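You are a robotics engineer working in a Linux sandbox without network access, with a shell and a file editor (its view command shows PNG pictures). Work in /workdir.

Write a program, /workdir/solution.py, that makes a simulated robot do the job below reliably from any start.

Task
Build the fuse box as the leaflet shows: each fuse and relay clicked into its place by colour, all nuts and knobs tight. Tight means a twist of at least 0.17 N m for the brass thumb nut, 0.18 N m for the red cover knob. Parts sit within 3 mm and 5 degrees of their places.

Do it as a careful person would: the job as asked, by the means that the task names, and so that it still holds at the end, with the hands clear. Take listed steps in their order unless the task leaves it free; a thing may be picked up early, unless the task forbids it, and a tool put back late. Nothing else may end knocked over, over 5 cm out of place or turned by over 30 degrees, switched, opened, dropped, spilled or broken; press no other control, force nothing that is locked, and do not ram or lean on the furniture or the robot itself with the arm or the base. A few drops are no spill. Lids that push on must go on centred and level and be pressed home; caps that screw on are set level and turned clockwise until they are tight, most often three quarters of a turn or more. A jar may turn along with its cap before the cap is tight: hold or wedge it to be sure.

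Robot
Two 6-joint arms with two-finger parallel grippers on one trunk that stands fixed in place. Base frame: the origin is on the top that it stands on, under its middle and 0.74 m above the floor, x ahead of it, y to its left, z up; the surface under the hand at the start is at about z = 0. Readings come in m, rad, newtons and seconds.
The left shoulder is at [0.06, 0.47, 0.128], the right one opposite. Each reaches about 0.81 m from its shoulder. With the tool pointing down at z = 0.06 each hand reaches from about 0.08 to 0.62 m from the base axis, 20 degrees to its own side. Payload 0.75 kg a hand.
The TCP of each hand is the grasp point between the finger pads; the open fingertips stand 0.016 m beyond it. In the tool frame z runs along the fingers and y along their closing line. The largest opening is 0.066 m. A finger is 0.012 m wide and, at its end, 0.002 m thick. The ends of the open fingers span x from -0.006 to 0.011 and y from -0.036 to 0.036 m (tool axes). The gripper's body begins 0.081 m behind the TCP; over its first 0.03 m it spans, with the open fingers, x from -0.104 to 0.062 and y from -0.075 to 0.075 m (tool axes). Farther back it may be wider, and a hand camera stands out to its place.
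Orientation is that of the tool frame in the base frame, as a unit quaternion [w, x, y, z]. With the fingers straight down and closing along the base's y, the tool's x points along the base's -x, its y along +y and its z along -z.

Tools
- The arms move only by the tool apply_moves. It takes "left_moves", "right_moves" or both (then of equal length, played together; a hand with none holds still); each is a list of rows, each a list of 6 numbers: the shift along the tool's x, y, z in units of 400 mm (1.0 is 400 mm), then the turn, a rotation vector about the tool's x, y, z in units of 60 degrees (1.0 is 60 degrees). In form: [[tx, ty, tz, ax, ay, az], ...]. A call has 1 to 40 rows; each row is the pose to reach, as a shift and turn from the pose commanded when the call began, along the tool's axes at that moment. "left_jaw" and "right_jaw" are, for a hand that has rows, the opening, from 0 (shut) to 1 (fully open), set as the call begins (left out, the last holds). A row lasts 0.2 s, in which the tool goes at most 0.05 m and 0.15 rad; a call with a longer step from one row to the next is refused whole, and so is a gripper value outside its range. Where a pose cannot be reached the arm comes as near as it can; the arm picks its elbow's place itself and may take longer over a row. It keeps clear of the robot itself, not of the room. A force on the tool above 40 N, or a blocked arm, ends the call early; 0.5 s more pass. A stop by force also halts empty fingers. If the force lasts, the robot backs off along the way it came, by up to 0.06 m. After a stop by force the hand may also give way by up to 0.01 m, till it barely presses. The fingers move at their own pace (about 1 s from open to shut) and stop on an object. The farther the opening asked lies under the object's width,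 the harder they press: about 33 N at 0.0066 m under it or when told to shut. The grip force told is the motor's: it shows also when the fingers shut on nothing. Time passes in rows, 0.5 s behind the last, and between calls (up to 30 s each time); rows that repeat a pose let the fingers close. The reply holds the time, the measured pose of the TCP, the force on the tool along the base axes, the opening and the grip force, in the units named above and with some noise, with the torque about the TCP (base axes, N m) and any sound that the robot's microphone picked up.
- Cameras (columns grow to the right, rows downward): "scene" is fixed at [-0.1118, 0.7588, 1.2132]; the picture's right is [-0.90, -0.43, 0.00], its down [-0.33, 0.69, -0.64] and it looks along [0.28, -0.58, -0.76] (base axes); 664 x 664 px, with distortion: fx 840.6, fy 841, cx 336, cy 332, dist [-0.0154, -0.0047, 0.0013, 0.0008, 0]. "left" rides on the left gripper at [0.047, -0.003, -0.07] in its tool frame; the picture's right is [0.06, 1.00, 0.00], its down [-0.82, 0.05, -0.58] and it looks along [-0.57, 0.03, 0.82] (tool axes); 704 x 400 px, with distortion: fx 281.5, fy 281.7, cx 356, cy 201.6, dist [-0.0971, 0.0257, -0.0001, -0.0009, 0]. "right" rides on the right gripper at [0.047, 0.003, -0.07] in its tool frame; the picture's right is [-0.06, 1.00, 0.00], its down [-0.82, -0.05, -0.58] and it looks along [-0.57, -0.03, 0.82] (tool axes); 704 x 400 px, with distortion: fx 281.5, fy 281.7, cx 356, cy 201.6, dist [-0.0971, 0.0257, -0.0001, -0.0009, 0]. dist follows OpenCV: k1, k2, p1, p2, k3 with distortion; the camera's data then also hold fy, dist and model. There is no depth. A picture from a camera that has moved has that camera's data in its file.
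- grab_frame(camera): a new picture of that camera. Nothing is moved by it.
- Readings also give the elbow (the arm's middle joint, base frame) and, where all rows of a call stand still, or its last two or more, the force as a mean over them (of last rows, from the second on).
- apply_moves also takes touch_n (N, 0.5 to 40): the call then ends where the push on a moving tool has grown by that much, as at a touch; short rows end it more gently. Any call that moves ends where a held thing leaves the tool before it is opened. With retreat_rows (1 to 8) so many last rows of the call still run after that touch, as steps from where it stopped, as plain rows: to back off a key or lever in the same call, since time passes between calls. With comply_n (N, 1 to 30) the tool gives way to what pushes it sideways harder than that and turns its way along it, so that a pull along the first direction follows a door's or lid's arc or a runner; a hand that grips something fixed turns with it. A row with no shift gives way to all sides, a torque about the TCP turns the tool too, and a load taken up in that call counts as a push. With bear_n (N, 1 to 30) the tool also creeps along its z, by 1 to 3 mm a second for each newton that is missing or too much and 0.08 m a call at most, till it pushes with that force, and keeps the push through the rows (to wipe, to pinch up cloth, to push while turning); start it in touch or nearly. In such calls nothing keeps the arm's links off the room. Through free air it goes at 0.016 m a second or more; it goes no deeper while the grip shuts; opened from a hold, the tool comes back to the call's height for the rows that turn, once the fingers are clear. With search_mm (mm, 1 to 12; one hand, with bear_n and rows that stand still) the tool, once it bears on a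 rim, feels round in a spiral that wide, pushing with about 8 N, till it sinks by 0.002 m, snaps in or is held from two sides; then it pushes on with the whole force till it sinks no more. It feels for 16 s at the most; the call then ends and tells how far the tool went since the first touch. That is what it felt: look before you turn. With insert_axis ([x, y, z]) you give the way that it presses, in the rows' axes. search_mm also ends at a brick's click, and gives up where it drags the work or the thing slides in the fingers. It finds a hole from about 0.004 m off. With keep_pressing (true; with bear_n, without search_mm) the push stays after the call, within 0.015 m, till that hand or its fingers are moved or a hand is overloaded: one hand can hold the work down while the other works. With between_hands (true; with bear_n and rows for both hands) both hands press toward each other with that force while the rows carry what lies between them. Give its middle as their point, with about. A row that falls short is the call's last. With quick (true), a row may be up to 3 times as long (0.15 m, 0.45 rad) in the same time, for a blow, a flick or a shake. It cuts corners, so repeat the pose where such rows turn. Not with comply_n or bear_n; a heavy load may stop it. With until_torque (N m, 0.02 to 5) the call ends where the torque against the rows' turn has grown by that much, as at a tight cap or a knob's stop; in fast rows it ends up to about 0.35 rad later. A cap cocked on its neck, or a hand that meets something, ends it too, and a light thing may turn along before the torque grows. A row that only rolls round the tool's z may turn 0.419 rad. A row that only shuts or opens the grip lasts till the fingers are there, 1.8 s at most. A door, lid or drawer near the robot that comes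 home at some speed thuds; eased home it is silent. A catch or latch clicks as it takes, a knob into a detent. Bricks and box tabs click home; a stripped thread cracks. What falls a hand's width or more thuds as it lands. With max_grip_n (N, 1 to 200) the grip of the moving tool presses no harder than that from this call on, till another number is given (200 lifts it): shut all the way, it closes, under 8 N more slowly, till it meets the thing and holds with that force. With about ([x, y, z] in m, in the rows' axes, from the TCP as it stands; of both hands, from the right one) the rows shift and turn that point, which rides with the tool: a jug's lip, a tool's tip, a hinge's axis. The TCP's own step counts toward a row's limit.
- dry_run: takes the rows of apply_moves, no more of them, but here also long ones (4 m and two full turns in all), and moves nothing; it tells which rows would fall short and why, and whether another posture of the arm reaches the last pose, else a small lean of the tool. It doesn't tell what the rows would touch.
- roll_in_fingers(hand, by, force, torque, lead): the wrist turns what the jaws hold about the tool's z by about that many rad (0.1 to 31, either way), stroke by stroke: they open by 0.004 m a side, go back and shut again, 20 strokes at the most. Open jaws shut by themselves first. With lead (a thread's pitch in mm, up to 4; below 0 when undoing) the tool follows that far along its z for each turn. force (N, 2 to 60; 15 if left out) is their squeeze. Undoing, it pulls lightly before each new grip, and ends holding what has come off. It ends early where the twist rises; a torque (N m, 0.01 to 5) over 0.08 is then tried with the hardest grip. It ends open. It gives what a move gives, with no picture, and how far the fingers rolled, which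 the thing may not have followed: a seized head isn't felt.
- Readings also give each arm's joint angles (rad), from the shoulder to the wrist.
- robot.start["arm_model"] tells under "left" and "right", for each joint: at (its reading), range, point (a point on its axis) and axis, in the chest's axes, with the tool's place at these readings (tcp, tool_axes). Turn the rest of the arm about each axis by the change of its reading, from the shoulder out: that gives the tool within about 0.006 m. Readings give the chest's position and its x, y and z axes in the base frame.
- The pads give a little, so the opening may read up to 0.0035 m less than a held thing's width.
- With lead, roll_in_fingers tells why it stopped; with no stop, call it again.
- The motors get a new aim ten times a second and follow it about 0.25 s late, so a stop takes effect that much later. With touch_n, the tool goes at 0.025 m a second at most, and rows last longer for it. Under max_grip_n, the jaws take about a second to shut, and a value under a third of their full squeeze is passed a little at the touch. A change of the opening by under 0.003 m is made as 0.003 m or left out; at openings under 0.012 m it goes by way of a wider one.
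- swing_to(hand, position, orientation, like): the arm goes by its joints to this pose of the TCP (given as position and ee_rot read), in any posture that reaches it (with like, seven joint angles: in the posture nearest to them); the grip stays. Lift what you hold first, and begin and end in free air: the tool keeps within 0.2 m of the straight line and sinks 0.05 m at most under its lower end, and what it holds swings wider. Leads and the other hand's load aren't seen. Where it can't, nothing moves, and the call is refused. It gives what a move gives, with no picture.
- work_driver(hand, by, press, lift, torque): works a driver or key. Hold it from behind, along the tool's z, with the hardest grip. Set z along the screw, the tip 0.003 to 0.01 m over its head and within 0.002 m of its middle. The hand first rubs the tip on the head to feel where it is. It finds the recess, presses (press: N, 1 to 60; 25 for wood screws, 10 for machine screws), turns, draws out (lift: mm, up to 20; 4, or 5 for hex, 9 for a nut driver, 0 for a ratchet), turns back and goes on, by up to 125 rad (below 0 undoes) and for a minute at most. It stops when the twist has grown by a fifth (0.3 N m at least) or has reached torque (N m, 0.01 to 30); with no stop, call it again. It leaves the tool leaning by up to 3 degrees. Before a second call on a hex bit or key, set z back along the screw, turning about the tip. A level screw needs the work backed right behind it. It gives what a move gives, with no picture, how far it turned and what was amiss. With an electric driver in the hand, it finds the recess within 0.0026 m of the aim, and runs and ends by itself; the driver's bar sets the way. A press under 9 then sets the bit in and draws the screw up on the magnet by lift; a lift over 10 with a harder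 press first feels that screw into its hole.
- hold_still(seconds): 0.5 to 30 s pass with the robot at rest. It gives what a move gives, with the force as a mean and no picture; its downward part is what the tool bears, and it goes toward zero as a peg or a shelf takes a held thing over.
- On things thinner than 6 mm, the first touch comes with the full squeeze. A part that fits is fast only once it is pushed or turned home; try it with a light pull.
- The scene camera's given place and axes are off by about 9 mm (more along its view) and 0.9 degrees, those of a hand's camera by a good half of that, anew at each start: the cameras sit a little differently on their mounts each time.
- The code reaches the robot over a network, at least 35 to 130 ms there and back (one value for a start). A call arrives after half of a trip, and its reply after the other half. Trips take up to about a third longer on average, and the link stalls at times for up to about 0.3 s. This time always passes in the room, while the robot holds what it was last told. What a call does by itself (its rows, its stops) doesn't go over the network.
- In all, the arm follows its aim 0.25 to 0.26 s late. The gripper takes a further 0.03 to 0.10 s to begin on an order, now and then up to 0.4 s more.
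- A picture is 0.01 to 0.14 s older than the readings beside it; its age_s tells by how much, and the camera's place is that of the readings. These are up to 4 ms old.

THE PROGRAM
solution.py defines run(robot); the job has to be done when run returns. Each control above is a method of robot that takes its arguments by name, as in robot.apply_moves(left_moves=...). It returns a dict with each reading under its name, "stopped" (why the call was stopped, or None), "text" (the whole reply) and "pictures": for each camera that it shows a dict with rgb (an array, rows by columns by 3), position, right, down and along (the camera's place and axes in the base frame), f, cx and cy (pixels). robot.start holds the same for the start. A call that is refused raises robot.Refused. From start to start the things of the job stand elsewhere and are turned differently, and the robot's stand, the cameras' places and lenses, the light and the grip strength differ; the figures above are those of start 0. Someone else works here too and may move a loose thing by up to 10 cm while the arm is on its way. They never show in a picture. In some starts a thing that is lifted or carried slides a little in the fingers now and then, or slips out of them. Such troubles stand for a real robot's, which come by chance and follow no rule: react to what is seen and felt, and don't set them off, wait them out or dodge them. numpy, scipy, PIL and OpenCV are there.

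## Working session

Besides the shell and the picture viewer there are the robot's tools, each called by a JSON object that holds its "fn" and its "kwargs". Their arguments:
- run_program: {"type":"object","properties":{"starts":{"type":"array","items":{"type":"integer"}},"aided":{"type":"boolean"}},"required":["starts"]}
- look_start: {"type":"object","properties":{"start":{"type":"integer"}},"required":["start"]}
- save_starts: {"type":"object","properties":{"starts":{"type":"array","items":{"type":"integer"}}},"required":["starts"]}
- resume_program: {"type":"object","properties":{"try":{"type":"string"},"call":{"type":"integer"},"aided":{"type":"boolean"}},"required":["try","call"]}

Start 0 reads:
time: 0.0
left_position: [0.3958, 0.4694, 0.2038]
left_ee_rot: [-0.006, 0.0, 1.0, 0.001]
left_contact_force: [-0.4, 1.0, -0.4]
left_moment: [0.01, 0.0, -0.02]
left_width: 0.0659
left_grip_force: 0.1
left_joint angles: [0.003, -0.066, 0.0, 1.73, -0.002, 1.491, 0.002]
left_elbow: [0.1, 0.47, 0.4309]
right_position: [0.3127, -0.3413, 0.3404]
right_ee_rot: [-0.006, -0.001, 1.0, -0.002]
right_contact_force: [-0.4, 0.4, 0.5]
right_moment: [0.06, 0.02, -0.01]
right_width: 0.0659
right_grip_force: 0.1
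right_joint angles: [0.469, -0.178, 0.0, 1.386, 0.003, 1.946, 0.468]
right_elbow: [0.0651, -0.4671, 0.434]
chest position: [0.0, 0.0002, 0.1281]
chest axes: [[1.0, -0.0002, 0.0], [0.0002, 1.0, 0.0], [0.0, 0.0, 1.0]]
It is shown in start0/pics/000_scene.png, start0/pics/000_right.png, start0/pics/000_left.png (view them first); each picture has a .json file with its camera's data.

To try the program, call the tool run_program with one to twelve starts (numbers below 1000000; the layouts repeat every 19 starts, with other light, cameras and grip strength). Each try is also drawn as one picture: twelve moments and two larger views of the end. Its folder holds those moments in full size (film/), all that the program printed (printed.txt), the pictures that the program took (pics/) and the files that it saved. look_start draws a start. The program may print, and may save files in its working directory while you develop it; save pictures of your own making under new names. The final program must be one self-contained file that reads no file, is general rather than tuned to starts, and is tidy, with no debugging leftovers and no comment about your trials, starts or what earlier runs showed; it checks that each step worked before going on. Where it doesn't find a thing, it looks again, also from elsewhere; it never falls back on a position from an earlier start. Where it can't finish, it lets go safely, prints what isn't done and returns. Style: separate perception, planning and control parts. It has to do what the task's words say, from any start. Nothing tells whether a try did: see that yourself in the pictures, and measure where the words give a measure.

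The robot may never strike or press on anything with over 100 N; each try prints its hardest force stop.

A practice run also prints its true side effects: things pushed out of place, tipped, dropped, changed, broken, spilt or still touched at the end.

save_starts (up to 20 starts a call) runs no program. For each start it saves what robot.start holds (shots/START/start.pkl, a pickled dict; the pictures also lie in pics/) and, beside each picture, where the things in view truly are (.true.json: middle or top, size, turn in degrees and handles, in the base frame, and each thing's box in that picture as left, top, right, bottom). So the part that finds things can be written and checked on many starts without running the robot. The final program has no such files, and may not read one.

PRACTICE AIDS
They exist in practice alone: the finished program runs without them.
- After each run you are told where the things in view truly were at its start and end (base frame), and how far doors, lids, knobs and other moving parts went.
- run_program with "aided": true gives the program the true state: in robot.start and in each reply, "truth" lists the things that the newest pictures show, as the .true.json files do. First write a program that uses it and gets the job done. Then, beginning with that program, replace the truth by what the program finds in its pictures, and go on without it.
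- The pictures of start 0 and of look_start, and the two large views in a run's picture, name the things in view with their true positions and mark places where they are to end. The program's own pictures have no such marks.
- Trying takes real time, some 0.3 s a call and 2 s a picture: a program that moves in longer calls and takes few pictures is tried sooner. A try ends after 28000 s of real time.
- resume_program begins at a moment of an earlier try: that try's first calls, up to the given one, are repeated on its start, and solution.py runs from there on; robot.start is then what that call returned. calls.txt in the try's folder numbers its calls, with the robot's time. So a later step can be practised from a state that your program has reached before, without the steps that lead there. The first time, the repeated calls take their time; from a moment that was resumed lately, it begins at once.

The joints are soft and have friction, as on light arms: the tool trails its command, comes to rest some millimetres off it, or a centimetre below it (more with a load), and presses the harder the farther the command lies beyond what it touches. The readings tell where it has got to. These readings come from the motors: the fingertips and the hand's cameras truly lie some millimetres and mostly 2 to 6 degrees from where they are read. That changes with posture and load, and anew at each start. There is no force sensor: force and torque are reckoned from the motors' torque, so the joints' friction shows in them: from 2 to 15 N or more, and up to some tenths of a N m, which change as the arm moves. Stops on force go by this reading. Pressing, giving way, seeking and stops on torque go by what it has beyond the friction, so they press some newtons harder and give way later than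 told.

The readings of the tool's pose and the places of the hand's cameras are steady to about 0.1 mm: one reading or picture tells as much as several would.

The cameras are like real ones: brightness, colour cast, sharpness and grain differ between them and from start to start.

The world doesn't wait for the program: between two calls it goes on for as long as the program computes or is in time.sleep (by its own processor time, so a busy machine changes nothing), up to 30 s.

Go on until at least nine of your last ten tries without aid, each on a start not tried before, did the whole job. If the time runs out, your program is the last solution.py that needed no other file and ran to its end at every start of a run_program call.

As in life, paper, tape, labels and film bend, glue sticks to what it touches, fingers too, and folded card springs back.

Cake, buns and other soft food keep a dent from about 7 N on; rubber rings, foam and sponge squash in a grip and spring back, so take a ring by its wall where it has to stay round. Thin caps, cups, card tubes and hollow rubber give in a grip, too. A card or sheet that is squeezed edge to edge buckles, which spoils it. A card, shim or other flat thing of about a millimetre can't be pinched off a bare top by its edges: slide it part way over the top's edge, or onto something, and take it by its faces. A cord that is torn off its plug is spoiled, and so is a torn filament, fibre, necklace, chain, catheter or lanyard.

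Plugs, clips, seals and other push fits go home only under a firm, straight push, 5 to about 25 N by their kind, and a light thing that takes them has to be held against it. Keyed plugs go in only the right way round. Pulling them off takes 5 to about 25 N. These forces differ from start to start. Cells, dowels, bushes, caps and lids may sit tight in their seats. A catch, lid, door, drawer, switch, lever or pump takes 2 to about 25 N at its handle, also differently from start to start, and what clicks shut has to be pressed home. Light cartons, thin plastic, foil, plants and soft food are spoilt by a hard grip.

```bash
cd /workdir; ls -laR . | head -50; cat start0/pics/*.json; nproc; free -g; python3 -c "import cv2, numpy, scipy, sys; print(sys.version, cv2.__version__, numpy.__version__, scipy.__version__)"; pip list 2>/dev/null
```

```text
.:
total 16
drwxr-xr-x  4 agent agent 4096 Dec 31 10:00 .
drwxr-xr-x 22 root  root  4096 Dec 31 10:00 ..
drwxr-xr-x  2 agent agent 4096 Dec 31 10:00 pics
drwxr-xr-x  3 agent agent 4096 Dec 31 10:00 start0

./pics:
total 8
drwxr-xr-x 2 agent agent 4096 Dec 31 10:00 .
drwxr-xr-x 4 agent agent 4096 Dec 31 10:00 ..

./start0:
total 12
drwxr-xr-x 3 agent agent 4096 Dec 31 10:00 .
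drwxr-xr-x 4 agent agent 4096 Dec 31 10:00 ..
drwxr-xr-x 2 agent agent 4096 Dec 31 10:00 pics

./start0/pics:
total 1384
drwxr-xr-x 2 agent agent   4096 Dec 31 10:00 .
drwxr-xr-x 3 agent agent   4096 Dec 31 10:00 ..
-rw-r--r-- 1 agent agent    274 Jan  1  1970 000_left.json
-rw-r--r-- 1 agent agent 363124 Jan  1  1970 000_left.png
-rw-r--r-- 1 agent agent    279 Jan  1  1970 000_right.json
-rw-r--r-- 1 agent agent 387840 Jan  1  1970 000_right.png
-rw-r--r-- 1 agent agent    278 Jan  1  1970 000_scene.json
-rw-r--r-- 1 agent agent 639988 Jan  1  1970 000_scene.png
{"position": [0.3496, 0.4658, 0.2736], "right": [-0.0589, 0.9982, 0.0015], "down": [0.8237, 0.0477, 0.565], "along": [0.564, 0.0346, -0.8251], "f": 281.5, "cx": 356.0, "cy": 201.6, "fy": 281.7, "dist": [-0.0971, 0.0257, -0.0001, -0.0009, 0], "model": "radial", "age_s": 0.1}{"position": [0.2673, -0.338, 0.4118], "right": [0.0586, 0.9983, -0.0053], "down": [0.8237, -0.0453, 0.5652], "along": [0.5639, -0.0376, -0.825], "f": 281.5, "cx": 356.0, "cy": 201.6, "fy": 281.7, "dist": [-0.0971, 0.0257, -0.0001, -0.0009, 0], "model": "radial", "age_s": 0.112}{"position": [-0.1118, 0.7588, 1.2132], "right": [-0.9015, -0.4327, 0.0], "down": [-0.3309, 0.6894, -0.6444], "along": [0.2789, -0.581, -0.7647], "f": 840.6, "cx": 336.0, "cy": 332.0, "fy": 841.0, "dist": [-0.0154, -0.0047, 0.0013, 0.0008, 0], "model": "radial", "age_s": 0.124}2
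               total        used        free      shared  buff/cache   available
Mem:               3           0           3           0           0           3
Swap:              0           0           0
3.13.15 (main, Aug  5 2026, 12:25:43) [GCC 15.3.0] 4.12.0 2.3.5 1.16.1
```

View /workdir/start0/pics/000_scene.png

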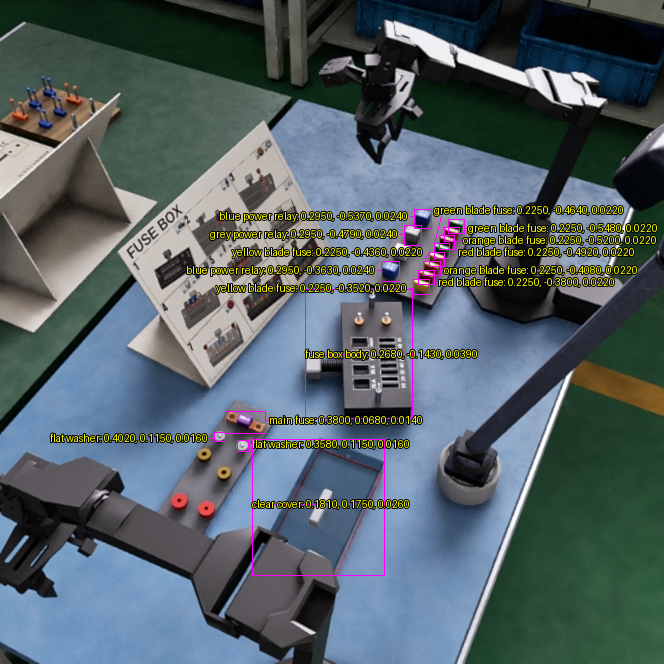

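View /workdir/start0/pics/000_right.png

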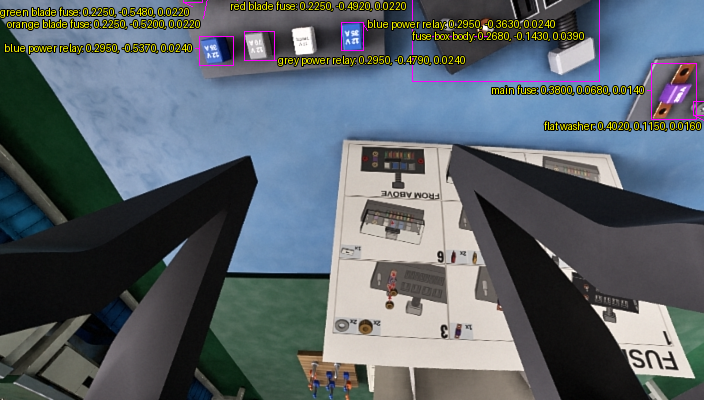

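View /workdir/start0/pics/000_left.png

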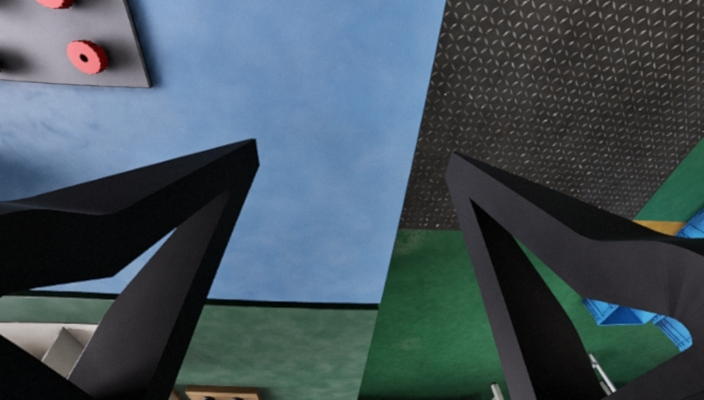

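{"fn": "save_starts", "kwargs": {"starts": [0,1,2,3,4,5,6,7,8,9,10,11,12,13,14,15,16,17,18,19]}}

```text
shots/0: start.pkl, pics/000_scene.true.json, pics/000_right.true.json, pics/000_left.true.json
shots/1: start.pkl, pics/000_scene.true.json, pics/000_right.true.json, pics/000_left.true.json
shots/2: start.pkl, pics/000_scene.true.json, pics/000_right.true.json, pics/000_left.true.json
shots/3: start.pkl, pics/000_scene.true.json, pics/000_right.true.json, pics/000_left.true.json
shots/4: start.pkl, pics/000_scene.true.json, pics/000_right.true.json, pics/000_left.true.json
shots/5: start.pkl, pics/000_scene.true.json, pics/000_right.true.json, pics/000_left.true.json
shots/6: start.pkl, pics/000_scene.true.json, pics/000_right.true.json, pics/000_left.true.json
shots/7: start.pkl, pics/000_scene.true.json, pics/000_right.true.json, pics/000_left.true.json
shots/8: start.pkl, pics/000_scene.true.json, pics/000_right.true.json, pics/000_left.true.json
shots/9: start.pkl, pics/000_scene.true.json, pics/000_right.true.json, pics/000_left.true.json
shots/10: start.pkl, pics/000_scene.true.json, pics/000_right.true.json, pics/000_left.true.json
shots/11: start.pkl, pics/000_scene.true.json, pics/000_right.true.json, pics/000_left.true.json
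shots/12: start.pkl, pics/000_scene.true.json, pics/000_right.true.json, pics/000_left.true.json
shots/13: start.pkl, pics/000_scene.true.json, pics/000_right.true.json, pics/000_left.true.json
shots/14: start.pkl, pics/000_scene.true.json, pics/000_right.true.json, pics/000_left.true.json
shots/15: start.pkl, pics/000_scene.true.json, pics/000_right.true.json, pics/000_left.true.json
shots/16: start.pkl, pics/000_scene.true.json, pics/000_right.true.json, pics/000_left.true.json
shots/17: start.pkl, pics/000_scene.true.json, pics/000_right.true.json, pics/000_left.true.json
shots/18: start.pkl, pics/000_scene.true.json, pics/000_right.true.json, pics/000_left.true.json
shots/19: start.pkl, pics/000_scene.true.json, pics/000_right.true.json, pics/000_left.true.json
```

```bash
cd /workdir; ls -R shots/0; for c in scene right left; do echo $c; cat shots/0/pics/000_$c.true.json; echo; done; python3 -c "
import pickle
d=pickle.load(open('shots/0/start.pkl','rb'))
for k,v in d.items():
    if k=='pictures':
        for c,p in v.items(): print(c,{a:(b if a!='rgb' else b.shape) for a,b in p.items()})
    else: print(k,':',v)
"
```

```text
shots/0:
pics
start.pkl

shots/0/pics:
000_left.json
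000_left.png
000_left.true.json
000_right.json
000_right.png
000_right.true.json
000_scene.json
000_scene.png
000_scene.true.json
scene
{"time_s": 0.0, "things": [{"name": "fuse box body", "centre": [0.268, -0.143, 0.039], "size": [0.248, 0.184, 0.079], "yaw": -63.0, "tilt": 0, "foot_top_z": [0.0, 0.079], "box": [305, 289, 412, 418]}, {"name": "main fuse", "centre": [0.38, 0.068, 0.014], "size": [0.019, 0.07, 0.016], "yaw": -89.0, "tilt": 0, "foot_top_z": [0.006, 0.022], "box": [225, 411, 265, 433]}, {"name": "flat washer", "centre": [0.358, 0.115, 0.016], "size": [0.019, 0.019, 0.002], "yaw": -90.0, "tilt": 0, "foot_top_z": [0.015, 0.018], "box": [237, 440, 248, 451]}, {"name": "flat washer", "centre": [0.402, 0.115, 0.016], "size": [0.019, 0.019, 0.002], "yaw": -90.0, "tilt": 0, "foot_top_z": [0.015, 0.018], "box": [214, 432, 225, 441]}, {"name": "clear cover", "centre": [0.181, 0.175, 0.026], "size": [0.248, 0.116, 0.053], "yaw": -88.0, "tilt": 0, "foot_top_z": [0.0, 0.053], "box": [252, 439, 384, 575]}, {"name": "red blade fuse", "centre": [0.225, -0.492, 0.022], "size": [0.009, 0.029, 0.033], "yaw": -90.0, "tilt": 0, "foot_top_z": [0.005, 0.038], "box": [439, 235, 454, 249]}, {"name": "yellow blade fuse", "centre": [0.225, -0.352, 0.022], "size": [0.009, 0.029, 0.033], "yaw": -90.0, "tilt": 0, "foot_top_z": [0.005, 0.038], "box": [413, 279, 429, 294]}, {"name": "green blade fuse", "centre": [0.225, -0.548, 0.022], "size": [0.009, 0.029, 0.033], "yaw": -90.0, "tilt": 0, "foot_top_z": [0.005, 0.038], "box": [448, 219, 464, 233]}, {"name": "orange blade fuse", "centre": [0.225, -0.408, 0.022], "size": [0.009, 0.029, 0.033], "yaw": -90.0, "tilt": 0, "foot_top_z": [0.005, 0.038], "box": [423, 261, 440, 275]}, {"name": "yellow blade fuse", "centre": [0.225, -0.436, 0.022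], "size": [0.009, 0.029, 0.033], "yaw": -90.0, "tilt": 0, "foot_top_z": [0.005, 0.038], "box": [429, 252, 444, 266]}, {"name": "red blade fuse", "centre": [0.225, -0.38, 0.022], "size": [0.009, 0.029, 0.033], "yaw": -90.0, "tilt": 0, "foot_top_z": [0.005, 0.038], "box": [418, 270, 434, 284]}, {"name": "orange blade fuse", "centre": [0.225, -0.52, 0.022], "size": [0.009, 0.029, 0.033], "yaw": -90.0, "tilt": 0, "foot_top_z": [0.005, 0.038], "box": [444, 227, 459, 241]}, {"name": "green blade fuse", "centre": [0.225, -0.464, 0.022], "size": [0.009, 0.029, 0.033], "yaw": -90.0, "tilt": 0, "foot_top_z": [0.005, 0.038], "box": [434, 243, 449, 258]}, {"name": "grey power relay", "centre": [0.295, -0.479, 0.024], "size": [0.022, 0.028, 0.037], "yaw": -90.0, "tilt": 0, "foot_top_z": [0.005, 0.042], "box": [404, 225, 421, 245]}, {"name": "blue power relay", "centre": [0.295, -0.363, 0.024], "size": [0.022, 0.028, 0.037], "yaw": -90.0, "tilt": 0, "foot_top_z": [0.005, 0.042], "box": [381, 261, 399, 281]}, {"name": "blue power relay", "centre": [0.295, -0.537, 0.024], "size": [0.022, 0.028, 0.037], "yaw": -90.0, "tilt": 0, "foot_top_z": [0.005, 0.042], "box": [414, 209, 431, 228]}]}
right
{"time_s": 0.0, "things": [{"name": "fuse box body", "centre": [0.268, -0.143, 0.039], "size": [0.248, 0.184, 0.079], "yaw": -63.0, "tilt": 0, "foot_top_z": [0.0, 0.079], "box": [412, -10, 599, 81]}, {"name": "main fuse", "centre": [0.38, 0.068, 0.014], "size": [0.019, 0.07, 0.016], "yaw": -89.0, "tilt": 0, "foot_top_z": [0.006, 0.022], "box": [651, 63, 696, 119]}, {"name": "flat washer", "centre": [0.358, 0.115, 0.016], "size": [0.019, 0.019, 0.002], "yaw": -90.0, "tilt": 0, "foot_top_z": [0.015, 0.018]}, {"name": "flat washer", "centre": [0.402, 0.115, 0.016], "size": [0.019, 0.019, 0.002], "yaw":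 -90.0, "tilt": 0, "foot_top_z": [0.015, 0.018], "box": [693, 101, 714, 115]}, {"name": "clear cover", "centre": [0.181, 0.175, 0.026], "size": [0.248, 0.116, 0.053], "yaw": -88.0, "tilt": 0, "foot_top_z": [0.0, 0.053]}, {"name": "red blade fuse", "centre": [0.225, -0.492, 0.022], "size": [0.009, 0.029, 0.033], "yaw": -90.0, "tilt": 0, "foot_top_z": [0.005, 0.038], "box": [230, -9, 245, -4]}, {"name": "yellow blade fuse", "centre": [0.225, -0.352, 0.022], "size": [0.009, 0.029, 0.033], "yaw": -90.0, "tilt": 0, "foot_top_z": [0.005, 0.038]}, {"name": "green blade fuse", "centre": [0.225, -0.548, 0.022], "size": [0.009, 0.029, 0.033], "yaw": -90.0, "tilt": 0, "foot_top_z": [0.005, 0.038], "box": [183, -7, 202, 2]}, {"name": "orange blade fuse", "centre": [0.225, -0.408, 0.022], "size": [0.009, 0.029, 0.033], "yaw": -90.0, "tilt": 0, "foot_top_z": [0.005, 0.038]}, {"name": "yellow blade fuse", "centre": [0.225, -0.436, 0.022], "size": [0.009, 0.029, 0.033], "yaw": -90.0, "tilt": 0, "foot_top_z": [0.005, 0.038]}, {"name": "red blade fuse", "centre": [0.225, -0.38, 0.022], "size": [0.009, 0.029, 0.033], "yaw": -90.0, "tilt": 0, "foot_top_z": [0.005, 0.038]}, {"name": "orange blade fuse", "centre": [0.225, -0.52, 0.022], "size": [0.009, 0.029, 0.033], "yaw": -90.0, "tilt": 0, "foot_top_z": [0.005, 0.038], "box": [207, -8, 223, -2]}, {"name": "green blade fuse", "centre": [0.225, -0.464, 0.022], "size": [0.009, 0.029, 0.033], "yaw": -90.0, "tilt": 0, "foot_top_z": [0.005, 0.038]}, {"name": "grey power relay", "centre": [0.295, -0.479, 0.024], "size": [0.022, 0.028, 0.037], "yaw": -90.0, "tilt": 0, "foot_top_z": [0.005, 0.042], "box": [244, 31, 274, 60]}, {"name": "blue power relay", "centre": [0.295, -0.363, 0.024], "size": [0.022, 0.028, 0.037], "yaw": -90.0, "tilt": 0, "foot_top_z":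 [0.005, 0.042], "box": [341, 22, 363, 50]}, {"name": "blue power relay", "centre": [0.295, -0.537, 0.024], "size": [0.022, 0.028, 0.037], "yaw": -90.0, "tilt": 0, "foot_top_z": [0.005, 0.042], "box": [199, 36, 233, 65]}]}
left
{"time_s": 0.0, "things": [{"name": "fuse box body", "centre": [0.268, -0.143, 0.039], "size": [0.248, 0.184, 0.079], "yaw": -63.0, "tilt": 0, "foot_top_z": [0.0, 0.079]}, {"name": "main fuse", "centre": [0.38, 0.068, 0.014], "size": [0.019, 0.07, 0.016], "yaw": -89.0, "tilt": 0, "foot_top_z": [0.006, 0.022]}, {"name": "flat washer", "centre": [0.358, 0.115, 0.016], "size": [0.019, 0.019, 0.002], "yaw": -90.0, "tilt": 0, "foot_top_z": [0.015, 0.018]}, {"name": "flat washer", "centre": [0.402, 0.115, 0.016], "size": [0.019, 0.019, 0.002], "yaw": -90.0, "tilt": 0, "foot_top_z": [0.015, 0.018]}, {"name": "clear cover", "centre": [0.181, 0.175, 0.026], "size": [0.248, 0.116, 0.053], "yaw": -88.0, "tilt": 0, "foot_top_z": [0.0, 0.053]}, {"name": "red blade fuse", "centre": [0.225, -0.492, 0.022], "size": [0.009, 0.029, 0.033], "yaw": -90.0, "tilt": 0, "foot_top_z": [0.005, 0.038]}, {"name": "yellow blade fuse", "centre": [0.225, -0.352, 0.022], "size": [0.009, 0.029, 0.033], "yaw": -90.0, "tilt": 0, "foot_top_z": [0.005, 0.038]}, {"name": "green blade fuse", "centre": [0.225, -0.548, 0.022], "size": [0.009, 0.029, 0.033], "yaw": -90.0, "tilt": 0, "foot_top_z": [0.005, 0.038]}, {"name": "orange blade fuse", "centre": [0.225, -0.408, 0.022], "size": [0.009, 0.029, 0.033], "yaw": -90.0, "tilt": 0, "foot_top_z": [0.005, 0.038]}, {"name": "yellow blade fuse", "centre": [0.225, -0.436, 0.022], "size": [0.009, 0.029, 0.033], "yaw": -90.0, "tilt": 0, "foot_top_z": [0.005, 0.038]}, {"name": "red blade fuse", "centre": [0.225, -0.38, 0.022], "size": [0.009, 0.029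, 0.033], "yaw": -90.0, "tilt": 0, "foot_top_z": [0.005, 0.038]}, {"name": "orange blade fuse", "centre": [0.225, -0.52, 0.022], "size": [0.009, 0.029, 0.033], "yaw": -90.0, "tilt": 0, "foot_top_z": [0.005, 0.038]}, {"name": "green blade fuse", "centre": [0.225, -0.464, 0.022], "size": [0.009, 0.029, 0.033], "yaw": -90.0, "tilt": 0, "foot_top_z": [0.005, 0.038]}, {"name": "grey power relay", "centre": [0.295, -0.479, 0.024], "size": [0.022, 0.028, 0.037], "yaw": -90.0, "tilt": 0, "foot_top_z": [0.005, 0.042]}, {"name": "blue power relay", "centre": [0.295, -0.363, 0.024], "size": [0.022, 0.028, 0.037], "yaw": -90.0, "tilt": 0, "foot_top_z": [0.005, 0.042]}, {"name": "blue power relay", "centre": [0.295, -0.537, 0.024], "size": [0.022, 0.028, 0.037], "yaw": -90.0, "tilt": 0, "foot_top_z": [0.005, 0.042]}]}
stopped : None
text : time: 0.0
left_position: [0.3958, 0.4694, 0.2038]
left_ee_rot: [-0.006, 0.0, 1.0, 0.001]
left_contact_force: [-0.4, 1.0, -0.4]
left_moment: [0.01, 0.0, -0.02]
left_width: 0.0659
left_grip_force: 0.1
left_joint angles: [0.003, -0.066, 0.0, 1.73, -0.002, 1.491, 0.002]
left_elbow: [0.1, 0.47, 0.4309]
right_position: [0.3127, -0.3413, 0.3404]
right_ee_rot: [-0.006, -0.001, 1.0, -0.002]
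right_contact_force: [-0.4, 0.4, 0.5]
right_moment: [0.06, 0.02, -0.01]
right_width: 0.0659
right_grip_force: 0.1
right_joint angles: [0.469, -0.178, 0.0, 1.386, 0.003, 1.946, 0.468]
right_elbow: [0.0651, -0.4671, 0.434]
chest position: [0.0, 0.0002, 0.1281]
chest axes: [[1.0, -0.0002, 0.0], [0.0002, 1.0, 0.0], [0.0, 0.0, 1.0]]
time : 0.0
left_position : [0.3958, 0.4694, 0.2038]
left_ee_rot : [-0.006, 0.0, 1.0, 0.001]
left_contact_force : [-0.4, 1.0, -0.4]
left_moment : [0.01, 0.0, -0.02]
left_width : 0.0659
left_grip_force : 0.1
left_joint angles : [0.003, -0.066, 0.0, 1.73, -0.002, 1.491, 0.002]
left_elbow : [0.1, 0.47, 0.4309]
right_position : [0.3127, -0.3413, 0.3404]
right_ee_rot : [-0.006, -0.001, 1.0, -0.002]
right_contact_force : [-0.4, 0.4, 0.5]
right_moment : [0.06, 0.02, -0.01]
right_width : 0.0659
right_grip_force : 0.1
right_joint angles : [0.469, -0.178, 0.0, 1.386, 0.003, 1.946, 0.468]
right_elbow : [0.0651, -0.4671, 0.434]
chest position : [0.0, 0.0002, 0.1281]
chest axes : [[1.0, -0.0002, 0.0], [0.0002, 1.0, 0.0], [0.0, 0.0, 1.0]]
scene {'position': array([-0.1118,  0.7588,  1.2132]), 'right': array([-0.9015, -0.4327,  0.    ]), 'down': array([-0.3309,  0.6894, -0.6444]), 'along': array([ 0.2789, -0.581 , -0.7647]), 'f': 840.6, 'cx': 336.0, 'cy': 332.0, 'fy': 841.0, 'dist': array([-0.0154, -0.0047,  0.0013,  0.0008,  0.    ]), 'model': 'radial', 'age_s': 0.124, 'rgb': (664, 664, 3)}
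right {'position': array([ 0.2673, -0.338 ,  0.4118]), 'right': array([ 0.0586,  0.9983, -0.0053]), 'down': array([ 0.8237, -0.0453,  0.5652]), 'along': array([ 0.5639, -0.0376, -0.825 ]), 'f': 281.5, 'cx': 356.0, 'cy': 201.6, 'fy': 281.7, 'dist': array([-0.0971,  0.0257, -0.0001, -0.0009,  0.    ]), 'model': 'radial', 'age_s': 0.112, 'rgb': (400, 704, 3)}
left {'position': array([0.3496, 0.4658, 0.2736]), 'right': array([-0.0589,  0.9982,  0.0015]), 'down': array([0.8237, 0.0477, 0.565 ]), 'along': array([ 0.564 ,  0.0346, -0.8251]), 'f': 281.5, 'cx': 356.0, 'cy': 201.6, 'fy': 281.7, 'dist': array([-0.0971,  0.0257, -0.0001, -0.0009,  0.    ]), 'model': 'radial', 'age_s': 0.1, 'rgb': (400, 704, 3)}
arm_model : {'left': {'at': [0.00279, -0.06667, 0.0, 1.73049, -0.00227, 1.49051, 0.00175], 'range': [[-3.05433, 3.05433], [-1.81514, 1.22173], [0.0, 0.0], [0.03491, 3.10669], [-3.05433, 3.05433], [-1.8326, 2.19911], [-3.05433, 3.05433]], 'point': [[0.06, 0.47, -0.048], [0.06, 0.47, 0.0], [0.06, 0.47, 0.0], [0.0994, 0.4699, 0.3033], [0.2985, 0.4693, 0.2848], [0.3981, 0.469, 0.2755], [0.3968, 0.4693, 0.1708]], 'axis': [[0.0, 0.0, -1.0], [0.0028, 1.0, 0.0], [0.0, 0.0, 0.0], [0.0028, 1.0, 0.0], [-0.9957, 0.0028, 0.0928], [0.003, 1.0, 0.0023], [0.0126, -0.0023, 0.9999]], 'slides': [False, False, False, False, False, False, False], 'tcp': [0.3957, 0.4695, 0.0758], 'tool_axes': [[-0.9999, 0.0004, 0.0118], [0.0004, 1.0, 0.0023], [-0.0118, 0.0023, -0.9999]]}, 'right': {'at': [0.46932, -0.1775, 0.0, 1.38614, 0.00297, 1.94604, 0.46775], 'range': [[-3.05433, 3.05433], [-1.81514, 1.22173], [0.0, 0.0], [0.03491, 3.10669], [-3.05433, 3.05433], [-1.8326, 2.19911], [-3.05433, 3.05433]], 'point': [[0.06, -0.47, -0.048], [0.06, -0.47, 0.0], [0.06, -0.47, 0.0], [0.065, -0.4675, 0.3058], [0.2318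, -0.3829, 0.3767], [0.3152, -0.3406, 0.4122], [0.3139, -0.3409, 0.3074]], 'axis': [[0.0, 0.0, 1.0], [-0.4523, 0.8919, 0.0], [0.0, 0.0, 0.0], [-0.4523, 0.8919, 0.0], [0.834, 0.4229, 0.3544], [-0.4532, 0.8914, 0.0028], [-0.0128, -0.0034, -0.9999]], 'slides': [False, False, False, False, False, False, False], 'tcp': [0.3127, -0.3413, 0.2124], 'tool_axes': [[-0.9999, -0.0018, 0.012], [-0.0019, 1.0, -0.0033], [-0.012, -0.0034, -0.9999]]}}
```

```bash
cd /workdir; mkdir -p tmp; python3 -c "
import pickle, json, cv2, numpy as np
ims=[]
for s in range(20):
    d=pickle.load(open(f'shots/{s}/start.pkl','rb'))
    t=json.load(open(f'shots/{s}/pics/000_scene.true.json'))
    print(s, 'L',d['left_position'],'R',d['right_position'], d['chest position'], d['pictures']['scene']['position'], d['pictures']['scene']['f'], d['pictures']['scene']['rgb'].shape, d['pictures']['left']['f'],d['pictures']['right']['f'], d['pictures']['right']['rgb'].shape)
    for th in t['things']:
        print('    ',th['name'],th['centre'],th['yaw'],th['size'])
    ims.append(cv2.resize(d['pictures']['scene']['rgb'][:,:,::-1],(664,664)))
for k in range(0,20,6):
    sub=ims[k:k+6]
    while len(sub)<6: sub.append(np.zeros_like(ims[0]))
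    cv2.imwrite(f'tmp/sc{k}.png',np.vstack([np.hstack(sub[:3]),np.hstack(sub[3:])]))
" > tmp/all.txt; grep -v "blade\|washer\|relay" tmp/all.txt
```

```text
0 L [0.3958, 0.4694, 0.2038] R [0.3127, -0.3413, 0.3404] [0.0, 0.0002, 0.1281] [-0.1118  0.7588  1.2132] 840.6 (664, 664, 3) 281.5 281.5 (400, 704, 3)
     fuse box body [0.268, -0.143, 0.039] -63.0 [0.248, 0.184, 0.079]
     main fuse [0.38, 0.068, 0.014] -89.0 [0.019, 0.07, 0.016]
     clear cover [0.181, 0.175, 0.026] -88.0 [0.248, 0.116, 0.053]
1 L [0.2889, -0.0005, 0.2181] R [0.363, -0.4663, 0.2423] [-0.0001, -0.0, 0.128] [-0.2475  0.5359  0.6274] 663.8 (664, 664, 3) 281.5 281.5 (400, 704, 3)
     fuse box body [0.247, -0.114, 0.039] -93.0 [0.248, 0.184, 0.079]
     main fuse [0.375, 0.067, 0.014] -90.0 [0.019, 0.07, 0.016]
     clear cover [0.151, 0.178, 0.026] -103.0 [0.248, 0.116, 0.053]
2 L [0.3962, 0.4696, 0.2542] R [0.3098, -0.4646, 0.2604] [0.0, -0.0, 0.128] [-0.2279  0.4955  0.929 ] 685.7 (664, 664, 3) 281.5 281.5 (400, 704, 3)
     fuse box body [0.182, -0.123, 0.039] -77.0 [0.248, 0.184, 0.079]
     main fuse [0.384, 0.112, 0.014] -80.0 [0.019, 0.07, 0.016]
     clear cover [0.127, 0.221, 0.026] -73.0 [0.248, 0.116, 0.053]
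3 L [0.3965, 0.4709, 0.2795] R [0.3901, -0.4247, 0.2855] [-0.0001, 0.0001, 0.1281] [-0.3315  0.5272  0.7704] 667.7 (664, 664, 3) 281.5 281.5 (400, 704, 3)
     fuse box body [0.33, -0.132, 0.039] -101.0 [0.248, 0.184, 0.079]
     main fuse [0.385, 0.059, 0.014] -92.0 [0.019, 0.07, 0.016]
     clear cover [0.197, 0.176, 0.026] -85.0 [0.248, 0.116, 0.053]
4 L [0.3956, 0.4704, 0.2031] R [0.2657, -0.3678, 0.35] [-0.0, -0.0002, 0.1281] [-0.2    -1.4435  1.0644] 879.2 (664, 664, 3) 281.5 281.5 (400, 704, 3)
     fuse box body [0.199, -0.106, 0.039] -70.0 [0.248, 0.184, 0.079]
     main fuse [0.381, 0.119, 0.014] -90.0 [0.019, 0.07, 0.016]
     clear cover [0.127, 0.205, 0.026] -122.0 [0.248, 0.116, 0.053]
5 L [0.395, 0.4694, 0.203] R [0.2697, -0.3827, 0.3227] [0.0, -0.0001, 0.128] [-0.1716  0.6991  1.2085] 825.5 (664, 664, 3) 281.5 281.5 (400, 704, 3)
     fuse box body [0.22, -0.151, 0.039] -97.0 [0.248, 0.184, 0.079]
     main fuse [0.378, 0.078, 0.014] -88.0 [0.019, 0.07, 0.016]
     clear cover [0.192, 0.201, 0.026] -105.0 [0.248, 0.116, 0.053]
6 L [0.2885, -0.0068, 0.2128] R [0.3443, -0.4385, 0.3231] [0.0, -0.0, 0.1282] [-0.0663 -0.9603  0.3932] 808.4 (664, 664, 3) 281.5 281.5 (400, 704, 3)
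     fuse box body [0.327, -0.153, 0.039] -93.0 [0.248, 0.184, 0.079]
     main fuse [0.38, 0.06, 0.014] -90.0 [0.019, 0.07, 0.016]
     clear cover [0.195, 0.195, 0.026] -70.0 [0.248, 0.116, 0.053]
7 L [0.3448, 0.0756, 0.2189] R [0.304, -0.2878, 0.3451] [-0.0001, 0.0001, 0.128] [-0.2641  0.3446  0.8484] 648.8 (664, 664, 3) 281.5 281.5 (400, 704, 3)
     fuse box body [0.27, -0.063, 0.039] -90.0 [0.248, 0.184, 0.079]
     main fuse [0.375, 0.171, 0.014] -87.0 [0.019, 0.07, 0.016]
     clear cover [0.245, 0.252, 0.026] -86.0 [0.248, 0.116, 0.053]
8 L [0.3968, 0.4702, 0.2841] R [0.2965, -0.453, 0.2907] [0.0001, 0.0001, 0.1281] [-0.3655  0.3838  0.8379] 616.7 (664, 664, 3) 281.5 281.5 (400, 704, 3)
     fuse box body [0.329, -0.138, 0.039] -77.0 [0.248, 0.184, 0.079]
     main fuse [0.38, 0.06, 0.014] -90.0 [0.019, 0.07, 0.016]
     clear cover [0.196, 0.165, 0.026] -99.0 [0.248, 0.116, 0.053]
9 L [0.3489, 0.0477, 0.2179] R [0.2748, -0.2228, 0.3022] [0.0001, -0.0, 0.1282] [-0.3585  0.4217  0.7178] 582.4 (664, 664, 3) 281.5 281.5 (400, 704, 3)
     fuse box body [0.242, -0.075, 0.039] -80.0 [0.248, 0.184, 0.079]
     main fuse [0.376, 0.168, 0.014] -88.0 [0.019, 0.07, 0.016]
     clear cover [0.208, 0.225, 0.026] -84.0 [0.248, 0.116, 0.053]
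10 L [0.3455, 0.071, 0.2187] R [0.327, -0.2604, 0.2921] [0.0001, -0.0, 0.1279] [0.0684 0.5453 0.8676] 616.0 (664, 664, 3) 281.5 281.5 (400, 704, 3)
     fuse box body [0.261, -0.068, 0.039] -80.0 [0.248, 0.184, 0.079]
     main fuse [0.381, 0.172, 0.014] -79.0 [0.019, 0.07, 0.016]
     clear cover [0.234, 0.228, 0.026] -103.0 [0.248, 0.116, 0.053]
11 L [0.3964, 0.4709, 0.2915] R [0.3485, -0.4403, 0.2973] [-0.0002, 0.0, 0.128] [-0.437  -0.9067  0.9987] 825.3 (664, 664, 3) 281.5 281.5 (400, 704, 3)
     fuse box body [0.213, -0.14, 0.039] -102.0 [0.248, 0.184, 0.079]
     main fuse [0.375, 0.079, 0.014] -88.0 [0.019, 0.07, 0.016]
     clear cover [0.152, 0.156, 0.026] -82.0 [0.248, 0.116, 0.053]
12 L [0.2888, -0.0054, 0.2182] R [0.3329, -0.4263, 0.322] [0.0, 0.0002, 0.1281] [-0.1625  0.5966  1.2122] 836.0 (664, 664, 3) 281.5 281.5 (400, 704, 3)
     fuse box body [0.23, -0.068, 0.039] -81.0 [0.248, 0.184, 0.079]
     main fuse [0.385, 0.123, 0.014] -100.0 [0.019, 0.07, 0.016]
     clear cover [0.137, 0.225, 0.026] -111.0 [0.248, 0.116, 0.053]
13 L [0.3407, 0.0914, 0.2565] R [0.3594, -0.2116, 0.2201] [-0.0001, 0.0001, 0.1279] [-0.1562  0.7663  1.0821] 879.2 (664, 664, 3) 281.5 281.5 (400, 704, 3)
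     fuse box body [0.329, -0.042, 0.039] -94.0 [0.248, 0.184, 0.079]
     main fuse [0.383, 0.173, 0.014] -97.0 [0.019, 0.07, 0.016]
     clear cover [0.217, 0.257, 0.026] -79.0 [0.248, 0.116, 0.053]
14 L [0.289, -0.0037, 0.2181] R [0.3199, -0.4175, 0.2694] [-0.0002, 0.0001, 0.1278] [-0.0546 -0.8444  1.1789] 879.2 (664, 664, 3) 281.5 281.5 (400, 704, 3)
     fuse box body [0.247, -0.135, 0.039] -75.0 [0.248, 0.184, 0.079]
     main fuse [0.38, 0.069, 0.014] -97.0 [0.019, 0.07, 0.016]
     clear cover [0.174, 0.167, 0.026] -102.0 [0.248, 0.116, 0.053]
15 L [0.3951, 0.4697, 0.2034] R [0.2853, -0.3064, 0.3399] [0.0001, 0.0001, 0.128] [-0.2726  0.4607  0.8388] 703.5 (664, 664, 3) 281.5 281.5 (400, 704, 3)
     fuse box body [0.317, -0.143, 0.039] -115.0 [0.248, 0.184, 0.079]
     main fuse [0.385, 0.067, 0.014] -82.0 [0.019, 0.07, 0.016]
     clear cover [0.23, 0.197, 0.026] -75.0 [0.248, 0.116, 0.053]
16 L [0.3951, 0.4691, 0.2029] R [0.261, -0.3936, 0.3505] [-0.0001, 0.0001, 0.128] [-0.3391 -0.9081  1.5857] 879.2 (664, 664, 3) 281.5 281.5 (400, 704, 3)
     fuse box body [0.31, -0.124, 0.039] -83.0 [0.248, 0.184, 0.079]
     main fuse [0.377, 0.073, 0.014] -87.0 [0.019, 0.07, 0.016]
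     clear cover [0.172, 0.186, 0.026] -107.0 [0.248, 0.116, 0.053]
17 L [0.3459, 0.0667, 0.2187] R [0.3374, -0.2464, 0.2554] [-0.0001, 0.0, 0.128] [0.0482 0.139  1.0626] 621.6 (664, 664, 3) 281.5 281.5 (400, 704, 3)
     fuse box body [0.297, -0.072, 0.039] -84.0 [0.248, 0.184, 0.079]
     main fuse [0.38, 0.166, 0.014] -88.0 [0.019, 0.07, 0.016]
     clear cover [0.234, 0.246, 0.026] -87.0 [0.248, 0.116, 0.053]
18 L [0.397, 0.4695, 0.2824] R [0.3526, -0.3657, 0.2878] [0.0002, 0.0001, 0.1278] [-0.1441  0.4487  0.9547] 676.6 (664, 664, 3) 281.5 281.5 (400, 704, 3)
     fuse box body [0.314, -0.179, 0.039] -105.0 [0.248, 0.184, 0.079]
     main fuse [0.38, 0.059, 0.014] -87.0 [0.019, 0.07, 0.016]
     clear cover [0.178, 0.168, 0.026] -61.0 [0.248, 0.116, 0.053]
19 L [0.3969, 0.4694, 0.2708] R [0.3534, -0.4565, 0.2755] [-0.0001, 0.0001, 0.128] [-0.2754  0.6244  1.2539] 831.2 (664, 664, 3) 281.5 281.5 (400, 704, 3)
     fuse box body [0.268, -0.143, 0.039] -63.0 [0.248, 0.184, 0.079]
     main fuse [0.38, 0.068, 0.014] -89.0 [0.019, 0.07, 0.016]
     clear cover [0.181, 0.175, 0.026] -88.0 [0.248, 0.116, 0.053]
```

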